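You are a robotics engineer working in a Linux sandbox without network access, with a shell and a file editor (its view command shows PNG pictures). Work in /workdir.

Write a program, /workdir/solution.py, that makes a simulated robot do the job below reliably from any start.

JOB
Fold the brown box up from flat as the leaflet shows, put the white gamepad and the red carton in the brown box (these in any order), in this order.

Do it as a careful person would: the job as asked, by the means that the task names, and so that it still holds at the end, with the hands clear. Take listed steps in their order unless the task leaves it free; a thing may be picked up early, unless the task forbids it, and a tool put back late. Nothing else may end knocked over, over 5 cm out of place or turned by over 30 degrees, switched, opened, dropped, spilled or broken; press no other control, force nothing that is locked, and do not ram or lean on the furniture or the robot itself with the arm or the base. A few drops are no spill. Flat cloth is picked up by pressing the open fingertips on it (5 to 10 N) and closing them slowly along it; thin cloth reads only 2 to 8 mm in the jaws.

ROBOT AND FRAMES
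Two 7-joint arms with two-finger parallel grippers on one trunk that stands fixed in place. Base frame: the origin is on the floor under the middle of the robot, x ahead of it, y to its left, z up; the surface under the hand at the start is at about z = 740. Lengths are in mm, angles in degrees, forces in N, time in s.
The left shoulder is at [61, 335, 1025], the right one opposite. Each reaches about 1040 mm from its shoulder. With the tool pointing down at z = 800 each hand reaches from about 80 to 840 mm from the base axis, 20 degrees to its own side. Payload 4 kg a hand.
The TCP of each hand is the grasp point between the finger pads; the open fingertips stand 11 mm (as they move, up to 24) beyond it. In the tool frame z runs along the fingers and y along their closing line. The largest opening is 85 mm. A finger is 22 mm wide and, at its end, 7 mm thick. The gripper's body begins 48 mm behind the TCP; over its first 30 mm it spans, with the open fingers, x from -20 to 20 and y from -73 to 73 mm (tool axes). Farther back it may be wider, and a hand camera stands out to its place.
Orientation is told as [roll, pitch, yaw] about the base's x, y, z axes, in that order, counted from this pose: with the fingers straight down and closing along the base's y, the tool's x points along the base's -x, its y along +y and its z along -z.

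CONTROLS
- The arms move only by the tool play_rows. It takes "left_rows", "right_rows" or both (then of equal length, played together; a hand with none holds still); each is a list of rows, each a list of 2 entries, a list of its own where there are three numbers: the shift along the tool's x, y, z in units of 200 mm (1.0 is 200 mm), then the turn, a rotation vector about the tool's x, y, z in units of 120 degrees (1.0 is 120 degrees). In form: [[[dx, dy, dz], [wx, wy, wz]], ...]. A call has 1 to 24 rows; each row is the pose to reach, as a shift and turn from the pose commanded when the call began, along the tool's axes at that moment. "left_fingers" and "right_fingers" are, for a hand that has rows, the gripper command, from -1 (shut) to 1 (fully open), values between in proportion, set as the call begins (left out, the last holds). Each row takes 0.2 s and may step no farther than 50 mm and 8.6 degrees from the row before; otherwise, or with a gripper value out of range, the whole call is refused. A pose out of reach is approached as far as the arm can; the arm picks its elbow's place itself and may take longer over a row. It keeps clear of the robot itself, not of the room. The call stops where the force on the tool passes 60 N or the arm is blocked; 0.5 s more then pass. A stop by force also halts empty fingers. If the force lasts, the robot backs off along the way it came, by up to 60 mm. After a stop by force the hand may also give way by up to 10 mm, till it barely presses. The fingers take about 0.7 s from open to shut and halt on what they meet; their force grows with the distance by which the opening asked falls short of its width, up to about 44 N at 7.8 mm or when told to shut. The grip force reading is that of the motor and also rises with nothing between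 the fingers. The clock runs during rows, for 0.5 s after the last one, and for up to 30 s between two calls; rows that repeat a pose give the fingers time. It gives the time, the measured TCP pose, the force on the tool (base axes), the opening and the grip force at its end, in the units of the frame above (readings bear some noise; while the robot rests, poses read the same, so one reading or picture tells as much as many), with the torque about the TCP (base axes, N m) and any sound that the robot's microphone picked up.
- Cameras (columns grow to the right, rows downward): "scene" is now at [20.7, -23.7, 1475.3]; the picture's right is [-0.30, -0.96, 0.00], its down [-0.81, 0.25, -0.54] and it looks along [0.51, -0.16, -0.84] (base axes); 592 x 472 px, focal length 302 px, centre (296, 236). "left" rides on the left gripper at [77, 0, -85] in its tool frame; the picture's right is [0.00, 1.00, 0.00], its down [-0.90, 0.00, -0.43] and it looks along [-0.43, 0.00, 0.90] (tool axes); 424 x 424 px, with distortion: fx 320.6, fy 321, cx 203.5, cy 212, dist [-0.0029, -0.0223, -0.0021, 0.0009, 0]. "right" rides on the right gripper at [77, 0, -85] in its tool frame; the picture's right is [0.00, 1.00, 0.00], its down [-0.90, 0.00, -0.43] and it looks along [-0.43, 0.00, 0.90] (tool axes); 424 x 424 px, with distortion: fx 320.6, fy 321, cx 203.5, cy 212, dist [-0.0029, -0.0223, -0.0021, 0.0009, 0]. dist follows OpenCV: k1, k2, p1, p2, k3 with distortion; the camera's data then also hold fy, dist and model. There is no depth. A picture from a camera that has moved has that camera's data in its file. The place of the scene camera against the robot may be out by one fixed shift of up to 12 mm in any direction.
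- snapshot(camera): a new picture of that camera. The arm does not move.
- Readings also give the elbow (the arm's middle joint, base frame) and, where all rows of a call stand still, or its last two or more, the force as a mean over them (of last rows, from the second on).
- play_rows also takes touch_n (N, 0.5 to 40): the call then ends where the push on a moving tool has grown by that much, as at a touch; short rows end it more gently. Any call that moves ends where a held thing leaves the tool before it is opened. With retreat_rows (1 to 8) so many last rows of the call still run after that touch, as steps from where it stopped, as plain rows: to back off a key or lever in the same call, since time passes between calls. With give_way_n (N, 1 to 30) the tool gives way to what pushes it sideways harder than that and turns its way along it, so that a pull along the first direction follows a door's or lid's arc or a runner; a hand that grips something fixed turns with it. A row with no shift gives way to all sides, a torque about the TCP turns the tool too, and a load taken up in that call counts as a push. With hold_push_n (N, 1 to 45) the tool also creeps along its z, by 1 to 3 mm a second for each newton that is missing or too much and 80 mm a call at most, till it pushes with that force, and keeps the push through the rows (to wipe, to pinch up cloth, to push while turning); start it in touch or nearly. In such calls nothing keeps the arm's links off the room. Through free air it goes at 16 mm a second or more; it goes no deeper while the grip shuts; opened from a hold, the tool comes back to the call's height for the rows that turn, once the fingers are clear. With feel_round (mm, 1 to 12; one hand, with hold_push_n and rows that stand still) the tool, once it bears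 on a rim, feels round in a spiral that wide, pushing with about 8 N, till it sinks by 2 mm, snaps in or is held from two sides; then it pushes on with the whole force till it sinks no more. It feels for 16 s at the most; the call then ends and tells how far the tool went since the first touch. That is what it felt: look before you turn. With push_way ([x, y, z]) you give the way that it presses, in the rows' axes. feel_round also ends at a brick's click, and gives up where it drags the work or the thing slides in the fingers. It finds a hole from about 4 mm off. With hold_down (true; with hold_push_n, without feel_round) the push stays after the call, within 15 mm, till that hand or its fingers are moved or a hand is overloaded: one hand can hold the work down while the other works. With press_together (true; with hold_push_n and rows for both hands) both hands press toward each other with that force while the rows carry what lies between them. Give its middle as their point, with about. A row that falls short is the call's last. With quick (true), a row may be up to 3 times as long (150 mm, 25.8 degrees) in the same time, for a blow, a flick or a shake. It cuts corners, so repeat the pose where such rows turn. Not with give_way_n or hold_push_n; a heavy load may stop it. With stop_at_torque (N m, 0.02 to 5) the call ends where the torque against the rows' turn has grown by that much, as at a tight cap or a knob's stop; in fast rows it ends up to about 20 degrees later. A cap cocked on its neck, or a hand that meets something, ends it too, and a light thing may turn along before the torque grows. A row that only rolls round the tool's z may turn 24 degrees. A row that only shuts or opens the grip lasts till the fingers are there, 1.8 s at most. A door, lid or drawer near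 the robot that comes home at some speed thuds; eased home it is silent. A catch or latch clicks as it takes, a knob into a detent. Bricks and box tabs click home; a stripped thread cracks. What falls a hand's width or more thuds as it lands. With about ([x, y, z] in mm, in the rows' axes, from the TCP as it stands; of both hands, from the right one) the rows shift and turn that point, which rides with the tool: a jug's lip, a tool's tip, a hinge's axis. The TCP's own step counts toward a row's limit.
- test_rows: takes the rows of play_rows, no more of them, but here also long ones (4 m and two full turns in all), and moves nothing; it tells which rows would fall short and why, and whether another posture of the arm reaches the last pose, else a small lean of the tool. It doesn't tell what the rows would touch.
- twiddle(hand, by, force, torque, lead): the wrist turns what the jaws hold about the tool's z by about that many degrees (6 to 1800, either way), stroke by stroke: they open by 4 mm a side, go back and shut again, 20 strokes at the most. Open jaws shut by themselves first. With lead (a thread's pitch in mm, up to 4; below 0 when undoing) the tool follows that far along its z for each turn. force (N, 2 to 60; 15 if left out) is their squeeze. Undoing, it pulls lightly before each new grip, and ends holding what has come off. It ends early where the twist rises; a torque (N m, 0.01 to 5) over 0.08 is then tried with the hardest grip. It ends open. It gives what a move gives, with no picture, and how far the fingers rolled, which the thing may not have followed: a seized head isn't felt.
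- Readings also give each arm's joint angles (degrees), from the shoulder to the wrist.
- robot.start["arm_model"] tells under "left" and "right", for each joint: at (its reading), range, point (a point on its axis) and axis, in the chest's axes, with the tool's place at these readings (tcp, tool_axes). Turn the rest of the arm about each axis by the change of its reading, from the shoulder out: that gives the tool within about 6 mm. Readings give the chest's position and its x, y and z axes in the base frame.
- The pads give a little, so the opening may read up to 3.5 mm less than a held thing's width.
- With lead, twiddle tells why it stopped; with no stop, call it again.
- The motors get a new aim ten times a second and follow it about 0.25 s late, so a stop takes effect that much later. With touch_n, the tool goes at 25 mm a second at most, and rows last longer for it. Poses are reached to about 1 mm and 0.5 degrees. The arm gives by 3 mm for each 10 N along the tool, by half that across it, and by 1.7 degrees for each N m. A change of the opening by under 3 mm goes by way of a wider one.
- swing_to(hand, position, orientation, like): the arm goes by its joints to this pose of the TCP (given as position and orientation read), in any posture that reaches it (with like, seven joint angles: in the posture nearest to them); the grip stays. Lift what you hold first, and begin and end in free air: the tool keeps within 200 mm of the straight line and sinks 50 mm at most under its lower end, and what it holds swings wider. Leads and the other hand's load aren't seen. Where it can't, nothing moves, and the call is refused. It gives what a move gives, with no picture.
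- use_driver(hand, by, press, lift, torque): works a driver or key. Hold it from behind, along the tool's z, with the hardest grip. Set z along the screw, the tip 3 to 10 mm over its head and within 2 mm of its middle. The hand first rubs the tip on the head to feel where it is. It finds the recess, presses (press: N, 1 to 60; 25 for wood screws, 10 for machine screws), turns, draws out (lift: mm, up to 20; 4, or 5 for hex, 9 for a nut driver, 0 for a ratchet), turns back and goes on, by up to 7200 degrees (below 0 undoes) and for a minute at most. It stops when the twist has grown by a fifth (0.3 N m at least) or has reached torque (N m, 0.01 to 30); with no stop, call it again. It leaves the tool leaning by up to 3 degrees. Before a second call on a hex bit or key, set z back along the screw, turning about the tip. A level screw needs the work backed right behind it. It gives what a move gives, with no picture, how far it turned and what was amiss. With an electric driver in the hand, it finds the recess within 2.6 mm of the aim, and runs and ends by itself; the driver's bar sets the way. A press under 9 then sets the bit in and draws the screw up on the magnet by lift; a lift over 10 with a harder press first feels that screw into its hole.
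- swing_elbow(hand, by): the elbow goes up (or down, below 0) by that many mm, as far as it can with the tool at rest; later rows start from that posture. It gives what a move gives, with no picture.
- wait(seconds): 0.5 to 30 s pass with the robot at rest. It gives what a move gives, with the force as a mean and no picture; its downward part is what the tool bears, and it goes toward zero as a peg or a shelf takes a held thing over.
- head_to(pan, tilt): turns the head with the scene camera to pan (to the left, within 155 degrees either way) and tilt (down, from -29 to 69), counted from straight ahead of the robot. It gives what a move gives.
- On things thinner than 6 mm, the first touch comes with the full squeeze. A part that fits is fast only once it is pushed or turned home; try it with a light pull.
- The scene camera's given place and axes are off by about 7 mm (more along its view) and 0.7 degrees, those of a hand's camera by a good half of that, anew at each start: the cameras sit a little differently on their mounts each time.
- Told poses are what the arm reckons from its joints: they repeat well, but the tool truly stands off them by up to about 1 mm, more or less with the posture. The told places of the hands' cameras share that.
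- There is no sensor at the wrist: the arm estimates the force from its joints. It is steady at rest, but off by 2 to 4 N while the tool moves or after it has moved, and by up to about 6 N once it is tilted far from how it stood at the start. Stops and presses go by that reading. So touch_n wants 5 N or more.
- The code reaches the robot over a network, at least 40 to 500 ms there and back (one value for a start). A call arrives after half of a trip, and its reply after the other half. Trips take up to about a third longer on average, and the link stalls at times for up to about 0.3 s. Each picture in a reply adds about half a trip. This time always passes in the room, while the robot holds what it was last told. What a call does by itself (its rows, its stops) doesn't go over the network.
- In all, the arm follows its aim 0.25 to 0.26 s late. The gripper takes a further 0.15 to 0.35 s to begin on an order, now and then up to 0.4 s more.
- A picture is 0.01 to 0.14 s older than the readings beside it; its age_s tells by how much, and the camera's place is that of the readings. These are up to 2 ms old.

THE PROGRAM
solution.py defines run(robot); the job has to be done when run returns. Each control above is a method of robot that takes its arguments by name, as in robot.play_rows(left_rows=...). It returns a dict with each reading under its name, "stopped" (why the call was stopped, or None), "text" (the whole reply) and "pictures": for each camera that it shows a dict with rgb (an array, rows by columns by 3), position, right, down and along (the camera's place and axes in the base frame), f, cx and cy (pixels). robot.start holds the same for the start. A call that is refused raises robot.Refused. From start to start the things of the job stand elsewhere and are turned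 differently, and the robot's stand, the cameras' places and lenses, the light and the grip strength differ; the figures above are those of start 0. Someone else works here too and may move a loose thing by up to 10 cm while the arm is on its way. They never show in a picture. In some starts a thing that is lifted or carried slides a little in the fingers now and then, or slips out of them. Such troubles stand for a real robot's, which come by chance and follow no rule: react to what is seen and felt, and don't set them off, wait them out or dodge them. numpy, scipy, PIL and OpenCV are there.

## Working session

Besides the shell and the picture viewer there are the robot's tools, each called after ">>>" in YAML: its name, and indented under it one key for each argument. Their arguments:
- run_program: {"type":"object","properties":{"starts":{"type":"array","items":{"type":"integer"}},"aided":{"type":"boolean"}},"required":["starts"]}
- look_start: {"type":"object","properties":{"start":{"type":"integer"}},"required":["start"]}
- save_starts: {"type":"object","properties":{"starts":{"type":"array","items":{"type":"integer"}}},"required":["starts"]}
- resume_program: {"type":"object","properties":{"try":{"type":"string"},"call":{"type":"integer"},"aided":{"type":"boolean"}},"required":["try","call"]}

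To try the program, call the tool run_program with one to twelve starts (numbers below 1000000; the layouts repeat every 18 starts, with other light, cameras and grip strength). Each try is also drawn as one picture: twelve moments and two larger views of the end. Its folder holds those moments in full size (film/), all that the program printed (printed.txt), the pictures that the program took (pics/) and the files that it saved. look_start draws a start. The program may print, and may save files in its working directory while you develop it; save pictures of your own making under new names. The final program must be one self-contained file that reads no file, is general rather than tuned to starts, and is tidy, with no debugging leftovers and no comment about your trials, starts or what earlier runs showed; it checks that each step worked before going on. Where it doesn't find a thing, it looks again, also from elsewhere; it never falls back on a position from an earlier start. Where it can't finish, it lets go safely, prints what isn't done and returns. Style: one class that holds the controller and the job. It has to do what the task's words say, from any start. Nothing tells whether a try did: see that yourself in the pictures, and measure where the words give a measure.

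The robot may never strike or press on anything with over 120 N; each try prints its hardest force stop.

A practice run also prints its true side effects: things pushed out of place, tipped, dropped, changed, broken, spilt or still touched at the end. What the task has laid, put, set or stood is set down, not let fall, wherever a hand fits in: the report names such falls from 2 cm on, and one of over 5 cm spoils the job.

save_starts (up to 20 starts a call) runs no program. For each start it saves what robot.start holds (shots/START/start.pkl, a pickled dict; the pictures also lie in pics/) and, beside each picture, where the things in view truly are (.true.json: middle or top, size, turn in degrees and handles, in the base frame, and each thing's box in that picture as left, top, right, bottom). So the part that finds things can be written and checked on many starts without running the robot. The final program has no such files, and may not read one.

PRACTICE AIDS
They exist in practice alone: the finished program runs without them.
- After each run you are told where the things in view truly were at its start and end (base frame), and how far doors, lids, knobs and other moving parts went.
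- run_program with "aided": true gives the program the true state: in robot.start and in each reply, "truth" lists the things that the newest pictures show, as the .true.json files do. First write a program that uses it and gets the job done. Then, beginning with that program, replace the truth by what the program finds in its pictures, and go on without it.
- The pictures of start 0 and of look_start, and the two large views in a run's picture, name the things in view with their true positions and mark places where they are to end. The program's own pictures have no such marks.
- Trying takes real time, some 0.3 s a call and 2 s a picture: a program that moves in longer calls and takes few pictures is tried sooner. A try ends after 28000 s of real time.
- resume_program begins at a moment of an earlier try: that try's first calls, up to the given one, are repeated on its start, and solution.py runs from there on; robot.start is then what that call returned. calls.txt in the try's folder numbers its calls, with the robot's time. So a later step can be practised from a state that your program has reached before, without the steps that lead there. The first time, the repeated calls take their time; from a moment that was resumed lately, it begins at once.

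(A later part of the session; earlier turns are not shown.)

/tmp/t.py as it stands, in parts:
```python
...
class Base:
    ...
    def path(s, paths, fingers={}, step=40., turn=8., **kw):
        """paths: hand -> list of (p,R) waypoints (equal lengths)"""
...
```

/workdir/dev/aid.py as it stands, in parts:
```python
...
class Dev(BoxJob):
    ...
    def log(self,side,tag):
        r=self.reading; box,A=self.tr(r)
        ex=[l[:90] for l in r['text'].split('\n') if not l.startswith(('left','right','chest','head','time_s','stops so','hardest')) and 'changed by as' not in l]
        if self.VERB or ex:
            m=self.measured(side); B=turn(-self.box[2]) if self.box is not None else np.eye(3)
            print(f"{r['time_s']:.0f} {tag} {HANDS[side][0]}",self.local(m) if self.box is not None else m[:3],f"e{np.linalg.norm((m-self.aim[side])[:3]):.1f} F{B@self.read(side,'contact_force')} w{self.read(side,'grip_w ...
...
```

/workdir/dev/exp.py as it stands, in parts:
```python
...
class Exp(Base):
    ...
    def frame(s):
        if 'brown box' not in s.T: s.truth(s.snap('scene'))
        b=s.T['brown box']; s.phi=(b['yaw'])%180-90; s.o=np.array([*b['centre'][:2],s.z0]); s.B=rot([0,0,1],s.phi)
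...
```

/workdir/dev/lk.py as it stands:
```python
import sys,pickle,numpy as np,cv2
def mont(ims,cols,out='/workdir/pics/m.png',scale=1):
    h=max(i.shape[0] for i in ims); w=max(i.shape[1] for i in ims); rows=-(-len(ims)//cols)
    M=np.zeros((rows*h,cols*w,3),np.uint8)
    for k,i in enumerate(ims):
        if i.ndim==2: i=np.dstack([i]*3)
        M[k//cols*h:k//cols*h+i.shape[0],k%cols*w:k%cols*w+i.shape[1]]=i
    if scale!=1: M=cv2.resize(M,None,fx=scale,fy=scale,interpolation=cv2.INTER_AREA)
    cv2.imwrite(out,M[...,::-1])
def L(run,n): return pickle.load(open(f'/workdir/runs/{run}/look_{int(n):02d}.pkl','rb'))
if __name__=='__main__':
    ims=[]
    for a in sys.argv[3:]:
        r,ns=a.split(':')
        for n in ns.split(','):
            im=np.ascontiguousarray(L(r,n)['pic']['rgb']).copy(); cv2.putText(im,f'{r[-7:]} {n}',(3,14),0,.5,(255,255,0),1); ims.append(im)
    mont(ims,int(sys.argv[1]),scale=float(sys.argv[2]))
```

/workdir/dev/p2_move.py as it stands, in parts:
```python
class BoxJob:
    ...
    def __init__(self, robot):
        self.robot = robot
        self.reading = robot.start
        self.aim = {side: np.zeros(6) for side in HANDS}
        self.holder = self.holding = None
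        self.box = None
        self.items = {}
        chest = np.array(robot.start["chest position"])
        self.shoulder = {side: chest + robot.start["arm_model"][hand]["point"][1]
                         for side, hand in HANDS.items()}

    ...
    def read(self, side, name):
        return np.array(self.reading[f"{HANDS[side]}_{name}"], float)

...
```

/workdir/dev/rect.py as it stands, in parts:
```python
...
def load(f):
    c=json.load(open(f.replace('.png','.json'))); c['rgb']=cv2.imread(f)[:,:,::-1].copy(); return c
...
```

View /workdir/pics/m.png

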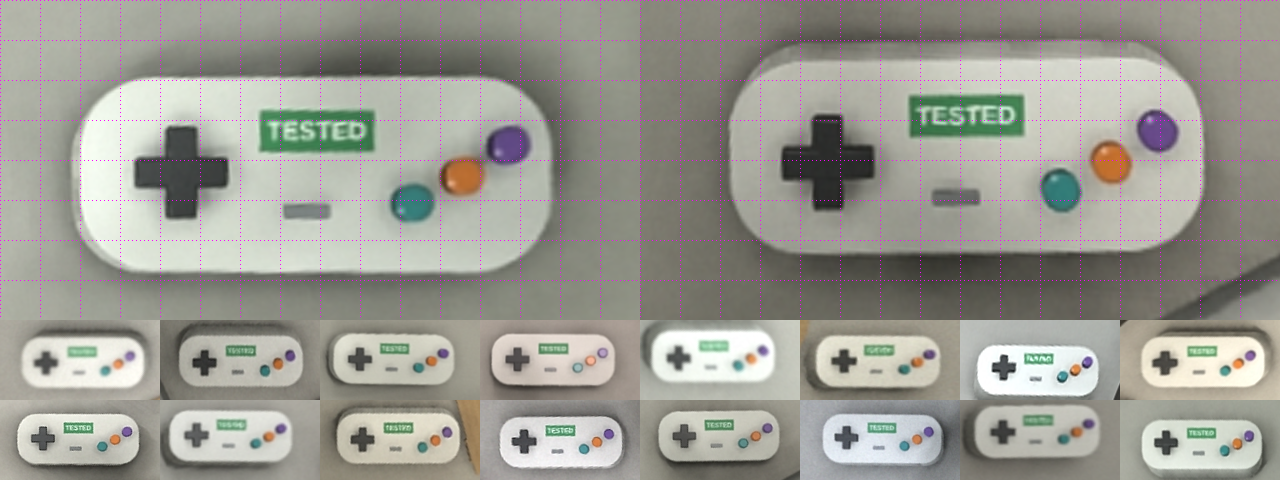

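```bash
cd /workdir; mkdir -p dev/old; cp dev/p?_*.py dev/aid.py dev/old/
cat > dev/p0_head.py <<'E'
"""Fold the flat brown box up, then put the white gamepad and the red carton into it.

Box frame: the origin is on the table under the middle of the base, x runs across the box (away
from the robot) and y along it (to the left). A side is +1 or -1: sx picks a long wall, sy picks
an end of the box, and also the hand on that side (+1 is the left one).

Each long wall has an ear at either end. Each end is an outer wall, a narrow strip and an inner
wall: it rises, rolls over the two ears and locks with its tabs in the base.

An aim is a hand's pose as six numbers: the place of the shut fingertips, the heading of the hand
camera (degrees from straight ahead) and the level part of the unit vector from tips to wrist.
"""
import math

import cv2
import numpy as np
from scipy.optimize import least_squares
from scipy.spatial.transform import Rotation

LEFT, RIGHT = SIDES = (1, -1)
HANDS = {LEFT: "left", RIGHT: "right"}
CORNERS = ((1, 1), (1, -1), (-1, -1), (-1, 1))
UP = np.array([0, 0, 1.0, 0, 0, 0])

TABLE = 740.0
TIP = 24.2                  # shut fingertips beyond the TCP
PAD_X, PAD_Y = 11.0, 7.0    # half width and thickness of a fingertip

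CARD = 2.5
HINGE_Z = 1.3
HALF_X, HALF_Y = 66.5, 108.3    # hinges of the long walls and of the ends
EAR_Y = 104.8                   # hinges of the ears
ROOM_Y = 100.0                  # half the inside length of the finished box
WALL, OUTER, STRIP, INNER = 61.5, 63.0, 6.7, 58.5
EAR = ((2.5, 0), (2.5, 57.7), (6, 61.2), (43.5, 61.2), (56, 37.2), (59, 0))    # (up, out from the hinge)

GAMEPAD, CARTON = "white gamepad", "red carton"
SIZES = {GAMEPAD: (125.0, 52.0, 21.0), CARTON: (60.0, 34.0, 31.0)}


# -------------------------------------------------------------------- geometry

def cos(degrees):
    return math.cos(math.radians(degrees))


def sin(degrees):
    return math.sin(math.radians(degrees))


def turn(degrees):
    """Rotation about the vertical."""
    return np.array([[cos(degrees), -sin(degrees), 0], [sin(degrees), cos(degrees), 0], [0, 0, 1]])


def wrap(degrees, period=360.0):
    return (degrees + period / 2) % period - period / 2


def tilt(lean):
    """The least rotation that takes the vertical to the unit vector with this level part."""
    size = math.hypot(*lean)
    scale = math.asin(size) / size if size > 1e-9 else 1.0
    return Rotation.from_rotvec([-lean[1] * scale, lean[0] * scale, 0]).as_matrix()


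def tool_pose(aim):
    """TCP position and tool axes of an aim."""
    axes = tilt(aim[4:]) @ turn(aim[3]) @ np.diag([1.0, -1.0, -1.0])
    return aim[:3] - TIP * axes[:, 2], axes


def shortfall(width):
    """How far the fingertips at this opening stay behind the shut ones."""
    return TIP + 33 - math.sqrt(57.5 ** 2 - (width / 2 - 5.5) ** 2)


def to_base(thing, points):
    """Points in the frame of a thing (x, y, yaw) that lies on the table, in the base frame."""
    return np.asarray(points, float) @ turn(thing["yaw"]).T + [thing["x"], thing["y"], TABLE]


def to_thing(thing, point):
    return (np.asarray(point[:3], float) - [thing["x"], thing["y"], TABLE]) @ turn(thing["yaw"])


def moved(one, other):
    """About how far (mm) two poses of a thing are apart."""
    return math.hypot(one["x"] - other["x"], one["y"] - other["y"]) + abs(wrap(one["yaw"] - other["yaw"], 180))


def wall_point(sx, angle, up, y, inward=0.0):
    """A point on a long wall, or off its inner face, in the box frame."""
    return (sx * (HALF_X + up * cos(angle) + (HINGE_Z - inward) * sin(angle)), y,
            HINGE_Z + up * sin(angle) + (HINGE_Z + inward) * cos(angle))


def ear_outline(sx, sy, wall, angle):
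    return [wall_point(sx, wall, up, sy * (EAR_Y + out * cos(angle)), out * sin(angle)) for up, out in EAR]


def end_point(rise, roll, along, off=0.0):
    """(distance from the box's middle, height) of a point on an end's inner wall, or off its back."""
    return (HALF_Y + OUTER * cos(rise) + STRIP * cos(rise + roll / 2)
            + along * cos(rise + roll) + off * sin(rise + roll),
            HINGE_Z + OUTER * sin(rise) + STRIP * sin(rise + roll / 2)
            + along * sin(rise + roll) - off * cos(rise + roll))


def box_panels(box):
    """The panels of the box, folded as far as its angles say, as polygons in the base frame."""
    panels = [[(sx * HALF_X, sy * HALF_Y, CARD) for sx, sy in CORNERS]]
    for sx in SIDES:
        wall = box["wall", sx]
        panels.append([wall_point(sx, wall, WALL * (top > 0), sy * (EAR_Y + HINGE_Z)) for top, sy in CORNERS])
        panels += [ear_outline(sx, sy, wall, box["ear", sx, sy]) for sy in SIDES]
    for sy in SIDES:
        rise, roll = box["rise", sy], box["roll", sy]
        foot, top = (HALF_Y, HINGE_Z), end_point(rise, 0, -STRIP)
        bend, edge = end_point(rise, roll, 0), end_point(rise, roll, INNER)
        for lines in (((foot, HALF_X), (top, HALF_X)), ((top, 62.5), (bend, 62.5)), ((bend, 62.5), (edge, 60.0))):
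            panels.append([(sx * half, sy * (u + HINGE_Z * sin(rise)), z + HINGE_Z)
                           for line, sx in CORNERS for (u, z), half in [lines[line > 0]]])
    return [to_base(box, panel) for panel in panels]


def block_panels(thing):
    """The top and the sides of a block-shaped thing."""
    length, breadth, height = thing["size"]
    foot = to_base(thing, [(sx * length / 2, sy * breadth / 2, 0) for sx, sy in CORNERS])
    top = foot + [0, 0, height]
    return [top] + [np.array([foot[k - 1], foot[k], top[k], top[k - 1]]) for k in range(4)]


E
cat > dev/p1_vision.py <<'E'
# ---------------------------------------------------------------------- vision

def remounted(picture, mount):
    """The picture with its camera shifted (mm) and turned (degrees) along its own axes."""
    axes = np.array([picture["right"], picture["down"], picture["along"]])
    return dict(picture, eye=picture["position"] + np.asarray(mount[:3]) @ axes,
                axes=Rotation.from_rotvec(mount[3:], degrees=True).as_matrix() @ axes)


def project(picture, points):
    seen = (points - picture["eye"]) @ picture["axes"].T
    depth = np.maximum(seen[..., 2], 20.0)
    x, y = seen[..., 0] / depth, seen[..., 1] / depth
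    k1, k2, p1, p2, k3 = picture.get("dist", np.zeros(5))
    r = np.minimum(x * x + y * y, 1.5)
    gain = 1 + r * (k1 + r * (k2 + r * k3))
    x, y = x * gain + 2 * p1 * x * y + p2 * (r + 2 * x * x), y * gain + p1 * (r + 2 * y * y) + 2 * p2 * x * y
    return np.stack([picture["cx"] + picture["f"] * x, picture["cy"] + picture.get("fy", picture["f"]) * y], -1)


def sample(image, pixels):
    return cv2.remap(image, pixels.astype(np.float32), None, cv2.INTER_LINEAR)


def colour_maps(rgb):
    """Colours against the grey of the room; how brown and how red (0 to 1) each pixel is; where it is lit."""
    rgb = cv2.GaussianBlur(np.float32(rgb), (0, 0), 0.7) + 8
    light = rgb.mean(axis=2)
    grey = (np.ptp(rgb, axis=2) < 0.28 * light) & (light > 0.55 * np.percentile(light, 90))
    colours = rgb / (np.median(rgb[grey], axis=0) if grey.any() else light.mean())
    red, green, blue = np.moveaxis(np.log(colours), 2, 0)
    redness = np.clip((red - green - np.maximum(green - blue, 0) - 0.15) / 0.4, 0, 1)
    brownness = np.clip((red - blue - 0.06) / 0.36, 0, 1) * (1 - redness)
    return {"colours": colours, "brown": brownness, "lit": np.float32(colours.mean(axis=2) > 0.45),
            "red": cv2.morphologyEx(redness, cv2.MORPH_CLOSE, np.ones((9, 9)))}


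def gamepad_face(scale):
    """The gamepad from above, with its cross, label and buttons, at so many mm a pixel."""
    x, y = np.meshgrid(np.arange(-66, 66.1, scale), np.arange(-30, 30.1, scale))

    def patch(at_x, at_y, half_x, half_y, radius=0.0):
        off = np.hypot(np.maximum(abs(x - at_x) - half_x, 0), np.maximum(abs(y - at_y) - half_y, 0))
        return off <= radius

    face = np.full(x.shape + (3,), 0.85, np.float32)
    face[patch(0, 0, 41, 6, 19)] = 1.3
    face[patch(-35, 0, 12, 4) | patch(-35, 0, 4, 12)] = 0.3
    face[patch(-2.5, -10, 6, 2)] = 0.8
    face[patch(0, 11, 14.5, 5)] = 0.55, 0.9, 0.65
    face[patch(24.5, -7.5, 0, 0, 5)] = 0.35, 0.75, 0.8
    face[patch(37, 0, 0, 0, 5)] = 1.25, 0.7, 0.35
    face[patch(49, 7.5, 0, 0, 5)] = 0.65, 0.4, 0.85
    return cv2.GaussianBlur(face, (0, 0), 0.8)


def carton_face(scale):
    x, y = np.meshgrid(np.arange(-48, 48.1, scale), np.arange(-36, 36.1, scale))
    return cv2.GaussianBlur(np.float32((abs(x) <= 32) & (abs(y) <= 20)), (0, 0), 2 / scale)


def blank_face(box, scale):
    face = np.zeros((2 * int(260 / scale) + 1, 2 * int(150 / scale) + 1), np.float32)
    for panel in box_panels({**box, "x": 0, "y": 0, "yaw": 0}):
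        cv2.fillPoly(face, [np.int32(np.round(panel[:, :2] / scale) + np.array(face.shape[::-1]) // 2)], 1.0)
    return face


def match(picture, layer, face, scale, around, span, yaws):
    """Where a level face is best seen within span of a point (x, y, z): a pose with its score."""
    rows, columns = (scale * np.arange(-count, count + 1) for count in np.array(face.shape[:2]) // 2 + span // scale)
    grid = np.dstack([*np.meshgrid(columns, rows), np.zeros((len(rows), len(columns)))])
    floor = (0.35 * face.std()) ** 2 * face.size
    best = {"score": -1.0}
    for yaw in yaws:
        view = sample(picture[layer], project(picture, grid @ turn(yaw).T + around))
        product = cv2.matchTemplate(view, face, cv2.TM_CCOEFF)
        scores = cv2.matchTemplate(view, face, cv2.TM_CCOEFF_NORMED) * np.clip(product / floor / 3, 0, 1)
        _, score, _, (column, row) = cv2.minMaxLoc(scores)
        if score > best["score"]:
            x, y, _ = turn(yaw) @ grid[row + face.shape[0] // 2, column + face.shape[1] // 2] + around
            best = {"x": x, "y": y, "yaw": float(yaw), "score": score}
    return best


def silhouette(picture, panels):
    mask = np.zeros(picture["lit"].shape, np.uint8)
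    pixels = np.int32(8 * project(picture, np.vstack(panels)))
    for polygon in np.split(pixels, np.cumsum([len(panel) for panel in panels])[:-1]):
        cv2.fillPoly(mask, [polygon], 1, shift=3)
    return mask


def rough_box(picture, box, choices):
    """The pose, and the angles among the choices, with which the box best covers the brown in a picture."""
    evidence = np.where(picture["brown"] > 0.6, 1, -picture["lit"]).astype(np.int8)

    def cover(guess):
        return int(evidence[silhouette(picture, box_panels(guess)) > 0].sum())

    def better(guess, others, margin):
        best = max(others, key=cover)
        return best if cover(best) > cover(guess) + margin else guess

    def refold(guess):
        for name, angles in choices.items():
            guess = better(guess, [{**guess, name: angle} for angle in angles], 250)
        return guess

    def shift(guess):
        for step in (32, 16, 8, 4):
            last = None
            while guess is not last:
                last = guess
                guess = better(guess, [{**guess, name: guess[name] + sign * size} for sign in SIDES
                                       for name, size in (("x", step), ("y", step), ("yaw", step / 2))], 20)
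        return guess

    return max(shift(refold(shift(box))), refold(shift(refold(box))), key=cover)


def find_edges(picture, layer, panels, reach):
    """Looks for the colour's edge across the panels' outline.

    Returns the points that found it (as blends of the panels' corners), their normals, the edge's
    pixels, and the number of points at which the outline should have been in view."""
    corners, blends, ways = np.vstack(panels), [], []
    for ring in np.split(np.eye(len(corners)), np.cumsum([len(panel) for panel in panels])[:-1]):
        for start, end in zip(ring, np.roll(ring, 1, axis=0)):
            length = np.linalg.norm((end - start) @ corners)
            for along in np.arange(4, length - 3, 5):
                blends.append(start + (end - start) * along / length)
                ways.append((end - start) / length)
    blends = np.array(blends)
    pixels = project(picture, blends @ corners)
    normals = (project(picture, (blends + ways) @ corners) - pixels) @ [[0, 1], [-1, 0]]
    normals /= np.linalg.norm(normals, axis=1, keepdims=True) + 1e-9

    def across(image, offsets):
        return sample(image, pixels[:, None] + normals[:, None] * np.asarray(offsets)[..., None])

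    mask = silhouette(picture, panels)
    normals[across(mask, [2.5])[:, 0] > 0] *= -1
    on_outline = (across(mask, [-2.5, 2.5, 5, 8]) == [1, 0, 0, 0]).all(axis=1)
    offsets = np.arange(-reach, reach + 0.1, 0.25)
    steps = sum(across(picture[layer], offsets - k) - across(picture[layer], offsets + k) for k in (0.7, 1.5, 2.5)) / 3
    found = offsets[np.argmax(steps - 0.1 * abs(offsets) / reach, axis=1)][:, None]
    in_view = on_outline & (across(picture["lit"], [4, 7]).min(axis=1) > 0.5)
    good = in_view & (steps.max(axis=1) > 0.25) & (across(picture["lit"], found + [3, 5]).min(axis=1) > 0.5)
    return blends[good], normals[good], (pixels + found * normals)[good], int(in_view.sum())


def fit_outline(pictures, layer, model, values, spread):
    """Fits the values named in spread, so that model(values) has the outline seen in pictures(values).

    The result's score is the share of the outline that lies on an edge."""
    names, scales = list(spread), np.array(list(spread.values()))
    prior = np.array([values[name] for name in names])

    def unpack(change):
        return {**values, **dict(zip(names, prior + change * scales))}

    def misses(change, edges):
        guess = unpack(change)
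        corners = np.vstack(model(guess))
        return np.concatenate([((project(picture, blends @ corners) - targets) * normals).sum(axis=1)
                               for picture, (blends, normals, targets, _) in zip(pictures(guess), edges)] + [change])

    change = np.zeros(len(names))
    for reach in (12, 6, 4):
        guess = unpack(change)
        edges = [find_edges(picture, layer, model(guess), reach) for picture in pictures(guess)]
        change = least_squares(misses, change, args=(edges,), loss="cauchy", f_scale=reach / 4, max_nfev=20).x
    hits = np.sum(abs(misses(change, edges)[:-len(names)]) < 2)
    return {**unpack(change), "score": hits / max(sum(edge[3] for edge in edges), 20)}


def ear_angle(picture, box, sx, sy):
    """The angle at which the flutes in the upper edge of a standing ear are seen."""
    def flutes(angle):
        _, _, _, _, outer, root = to_base(box, ear_outline(sx, sy, box["wall", sx], angle))
        line = root + np.linspace(0.2, 1.0, 21)[:, None] * (outer - root)
        aside = np.cross(outer - root, [0, 0, 1]) / np.linalg.norm(outer - root)
        lines = line + np.arange(-3, 4)[:, None, None] * aside
        light = np.log(sample(picture["colours"][..., 0], project(picture, lines)) + 0.05)
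        return np.median(abs(light[:, 2:] - light[:, :-2]), axis=1).mean()

    return float(max(range(-45, 160, 3), key=flutes))


E
cat > /tmp/t1.py <<'E'
import sys,time,json,glob; sys.path.insert(0,'/workdir/dev')
from lk import *
exec(open('/workdir/dev/p0_head.py').read()+open('/workdir/dev/p1_vision.py').read())
np.set_printoptions(precision=1,suppress=True,linewidth=200)
def prep(p,m=np.zeros(6)): return remounted({**p,**colour_maps(p['rgb'])},m)
def state(d):
    A=d['angles']; b=dict(zip(('x','y','yaw'),d['box']))
    for s in SIDES:
        b['wall',s]=A.get(('wall',s),0); b['rise',s]=A.get(('end',s),0); b['roll',s]=A.get(('top',s),0)+A.get(('in',s),0)
        for t in SIDES: b['ear',s,t]=A.get(('ear',s,t),0)
    return b
def draw(p,panels):
    im=np.ascontiguousarray(p['rgb']).copy()
    for q in panels: cv2.polylines(im,[np.int32(8*project(p,q))],True,(0,0,255),1,cv2.LINE_AA,3)
    return im
def fitbox(p,box,side):
    ch={('wall',s):range(0,111,6) for s in SIDES}
    ch.update({('ear',s,side):(-15,0,90) for s in SIDES}); ch['rise',side]=range(0,91,6); ch['roll',side]=(0,45,100,180)
    r=rough_box(p,box,ch)
    sp={'x':10,'y':10,'yaw':5,**{n:3 for n in ch}}
    return fit_outline(lambda v:[p],'brown',box_panels,r,sp)
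E
cat > /tmp/t2.py <<'E'
exec(open('/tmp/t1.py').read())
for run in ('028_start2','028_start12','028_start15'):
    prev=None
    for f in sorted(glob.glob(f'/workdir/runs/{run}/look_*.pkl')):
        d=pickle.load(open(f,'rb')); t=state(d)
        if d['cam']=='scene':
            if prev: break
            prev=t; continue
        side=1 if d['cam']=='left' else -1
        t0=time.time(); p=prep(d['pic']); r=fitbox(p,prev,side); prev=t
        e=np.r_[to_thing(t,[r['x'],r['y'],740])[:2],r['yaw']-t['yaw']]
        print(run[-2:],f[-6:-4],d['cam'][0],e,f"s{r['score']:.2f}",*[f"{n[0][:2]}{r[n]:.0f}/{t[n]:.0f}" for n in (('wall',1),('wall',-1),('rise',side),('roll',side))],*[f"e{ear_angle(p,r,s,side):.0f}/{t['ear',s,side]:.0f}" for s in SIDES if t['wall',s]>60 and t['rise',side]<60],f'{time.time()-t0:.1f}s')
E
python3 /tmp/t2.py
```

```text
t2 02 l [-0.4 -1.8 -0. ] s1.00 wa2/0 wa4/0 ri2/0 ro-1/0 0.2s
t2 03 r [ 5.4  1.3 -1.3] s0.92 wa-6/0 wa66/0 ri1/0 ro1/0 0.2s
t2 04 l [ 0.3 -2.6  0.1] s0.97 wa2/0 wa5/0 ri2/0 ro-1/-0 0.2s
t2 05 l [-0.5 -1.4  0.3] s0.99 wa7/0 wa89/89 ri3/0 ro-3/-0 e-30/-20 0.3s
t2 06 r [ 3.6 -0.2 -0.3] s0.94 wa-1/0 wa90/89 ri1/0 ro-1/-0 e84/-20 0.2s
t2 07 r [ 1.6  0.1 -0.7] s0.93 wa111/87 wa91/89 ri-0/0 ro1/-0 e-45/-12 e84/-20 0.3s
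t2 08 r [ 1.7 -0.9 -0.9] s0.97 wa87/87 wa91/89 ri-1/0 ro-0/-0 e-9/-12 e-27/-20 0.2s
t2 09 r [ 9.6 -0.8 -0.4] s0.75 wa88/80 wa84/89 ri16/0 ro-25/0 e96/92 e87/-20 0.3s
t2 10 r [ 1.7  0.2 -0.4] s0.95 wa81/80 wa84/81 ri0/0 ro2/1 e93/92 e-30/97 0.2s
t2 11 l [-0.8 -1.1  0. ] s0.96 wa80/80 wa81/81 ri2/0 ro-3/-0 e-12/-12 e-27/-20 0.2s
t2 12 l [-0.7 -2.6 -0.1] s0.93 wa80/80 wa81/81 ri3/0 ro-3/-0 e90/91 e-15/-20 0.2s
t2 13 l [-0.4 -2.9  0. ] s0.97 wa80/80 wa83/83 ri3/0 ro-1/-0 e90/91 e96/94 0.2s
t2 14 l [-0.1 -2.9  0.4] s0.96 wa80/80 wa83/83 ri3/0 ro-0/1 e90/91 e-21/93 0.2s
t2 15 l [-0.5 -2.6  0.2] s0.92 wa80/80 wa82/83 ri39/36 ro-7/2 e90/91 e-27/93 0.2s
t2 16 l [-0.6 -2.2  0.3] s0.95 wa92/87 wa89/90 ri88/90 ro-1/179 0.2s
t2 17 r [ 1.8 -0.2 -0.5] s0.97 wa88/87 wa92/90 ri-1/0 ro4/0 e93/92 e102/97 0.2s
t2 18 r [ 2.7 -0.2 -0.9] s0.93 wa89/87 wa91/90 ri2/2 ro3/1 e93/92 e-27/97 0.2s
t2 19 r [ 3.   0.  -1.1] s0.95 wa88/87 wa91/90 ri4/4 ro2/1 e90/92 e102/97 0.2s
t2 20 r [ 2.3  0.1 -1. ] s0.94 wa88/87 wa91/90 ri10/11 ro2/2 e90/92 e102/97 0.2s
t2 21 r [ 2.7  0.6 -0.9] s0.96 wa109/87 wa91/90 ri17/17 ro2/2 e93/92 e-30/97 0.2s
12 02 l [-2.  -2.2  0. ] s1.00 wa-1/0 wa0/0 ri2/0 ro1/0 0.2s
12 03 r [-1.2 -1.6  0.4] s0.92 wa24/0 wa72/0 ri-1/0 ro5/0 0.2s
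12 04 r [-1.8 -1.5  0.5] s0.92 wa24/0 wa72/-0 ri-1/0 ro5/0 0.2s
12 05 r [-1.3 -3.   0.4] s0.93 wa26/0 wa91/89 ri-1/0 ro1/-0 e-24/-21 0.2s
12 06 l [-0.9 -2.1 -0.1] s0.95 wa23/0 wa88/89 ri5/0 ro35/-0 e-27/-21 0.2s
12 07 l [-2.4 -0.8 -0.5] s0.93 wa109/87 wa90/89 ri1/0 ro1/-0 e-45/-13 e-39/-21 0.3s
12 08 l [-1.9  0.4 -0.4] s0.99 wa86/87 wa90/89 ri0/0 ro-1/-0 e-6/-13 e-39/-21 0.2s
12 09 l [ 4.2 -1.6 -0.1] s0.91 wa87/81 wa84/89 ri39/0 ro1/0 e90/91 e-27/-21 0.3s
12 10 l [-1.6 -2.3 -0.2] s0.96 wa82/81 wa82/82 ri3/0 ro2/0 e90/91 e-42/94 0.2s
12 11 r [-0.9 -3.5  0.2] s0.87 wa83/81 wa84/82 ri-1/0 ro1/-0 e-12/-13 e-12/-21 0.2s
12 12 r [-0.8 -2.   0.1] s0.89 wa82/80 wa83/82 ri-0/0 ro3/-0 e93/92 e-45/-21 0.2s
12 13 r [-1.6 -2.7  0.3] s0.94 wa82/80 wa85/82 ri-1/0 ro3/-0 e90/92 e93/92 0.2s
12 14 r [-2.2 -1.8  0.6] s0.95 wa82/80 wa85/82 ri33/35 ro5/2 e90/92 e90/92 0.2s
12 15 r [-2.4 -3.5  0.4] s0.95 wa90/88 wa93/90 ri90/90 ro-1/179 0.2s
12 16 l [-2.3 -2.2  0.2] s1.00 wa87/88 wa90/90 ri1/0 ro3/0 e90/91 e108/94 0.2s
12 17 l [-2.2 -1.7  0.5] s0.99 wa88/88 wa90/90 ri4/3 ro2/1 e90/91 e108/94 0.2s
12 18 l [-2.6 -2.7  0.2] s0.97 wa87/88 wa91/90 ri36/36 ro-1/2 e90/91 e93/94 0.2s
12 19 l [-2.7 -2.3  0.4] s0.96 wa86/87 wa91/90 ri88/90 ro1/179 0.2s
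15 02 l [4.1 2.7 0.2] s0.96 wa2/0 wa5/0 ri3/0 ro-1/0 0.2s
15 03 r [-2.3 -0.1 -0.1] s0.95 wa24/0 wa-3/0 ri-1/0 ro3/0 0.2s
15 04 l [4.3 2.  0.2] s0.97 wa1/0 wa5/0 ri3/0 ro-1/-0 0.2s
15 05 l [4.2 3.7 0.3] s0.95 wa1/0 wa86/88 ri5/0 ro-6/-0 e-21/-16 0.2s
15 06 r [-1.7 -0.3 -0. ] s0.92 wa23/0 wa91/88 ri-0/0 ro2/-0 e-39/-16 0.2s
15 07 r [-1.9 -0.7  0.2] s0.94 wa-7/4 wa91/88 ri-0/0 ro1/-0 e-30/-16 0.2s
15 08 r [-2.2 -0.8 -0.2] s0.91 wa109/86 wa91/88 ri-1/0 ro1/-0 e-42/-9 e-36/-16 0.2s
15 09 r [-1.9 -0.9 -0.4] s0.95 wa87/86 wa91/88 ri-1/0 ro1/-0 e-6/-9 e-36/-16 0.2s
15 10 r [-1.7  0.1 -0.6] s0.95 wa79/77 wa90/88 ri-0/0 ro2/0 e90/92 e-36/-16 0.3s
15 11 r [-1.5 -0.5 -0.1] s0.94 wa79/77 wa85/82 ri-0/0 ro3/0 e90/92 e-30/92 0.2s
15 12 l [4.8 4.  0.3] s0.90 wa78/77 wa80/82 ri5/0 ro-8/-0 e-9/-9 e-18/-15 0.2s
15 13 l [4.  1.4 0.1] s0.90 wa79/78 wa80/82 ri4/0 ro-2/-0 e93/92 e-3/-15 0.2s
15 14 l [3.8 0.8 0.1] s0.94 wa79/78 wa79/81 ri5/0 ro-1/-0 e90/92 e93/92 0.2s
15 15 l [4.6 1.6 0.5] s0.91 wa79/78 wa79/81 ri6/1 ro-1/1 e90/92 e93/92 0.2s
15 16 l [ 4.3  1.8 -0.2] s0.94 wa79/78 wa79/81 ri5/1 ro-0/1 e90/92 e93/92 0.2s
15 17 l [3.9 1.5 0.6] s0.88 wa78/78 wa79/81 ri40/36 ro-13/2 e93/92 e93/92 0.3s
15 18 l [2.7 1.6 0.7] s0.98 wa85/86 wa88/88 ri89/90 ro-0/179 0.2s
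15 19 r [-2.4 -0.8  0. ] s0.96 wa87/86 wa92/88 ri-2/0 ro4/0 e93/92 e-36/92 0.2s
15 20 r [-1.8 -1.  -0.2] s0.97 wa87/86 wa91/88 ri-1/0 ro5/1 e90/92 e-39/92 0.2s
15 21 r [-1.5 -1.4 -0.3] s0.93 wa88/86 wa91/88 ri-1/0 ro4/1 e90/92 e-42/92 0.3s
15 22 r [-1.3  0.  -0. ] s0.95 wa88/86 wa91/88 ri27/29 ro1/-0 e90/91 e93/92 0.2s
15 23 r [-2.6 -0.1 -0.1] s0.94 wa87/90 wa93/88 ri89/90 ro-1/179 0.2s
```

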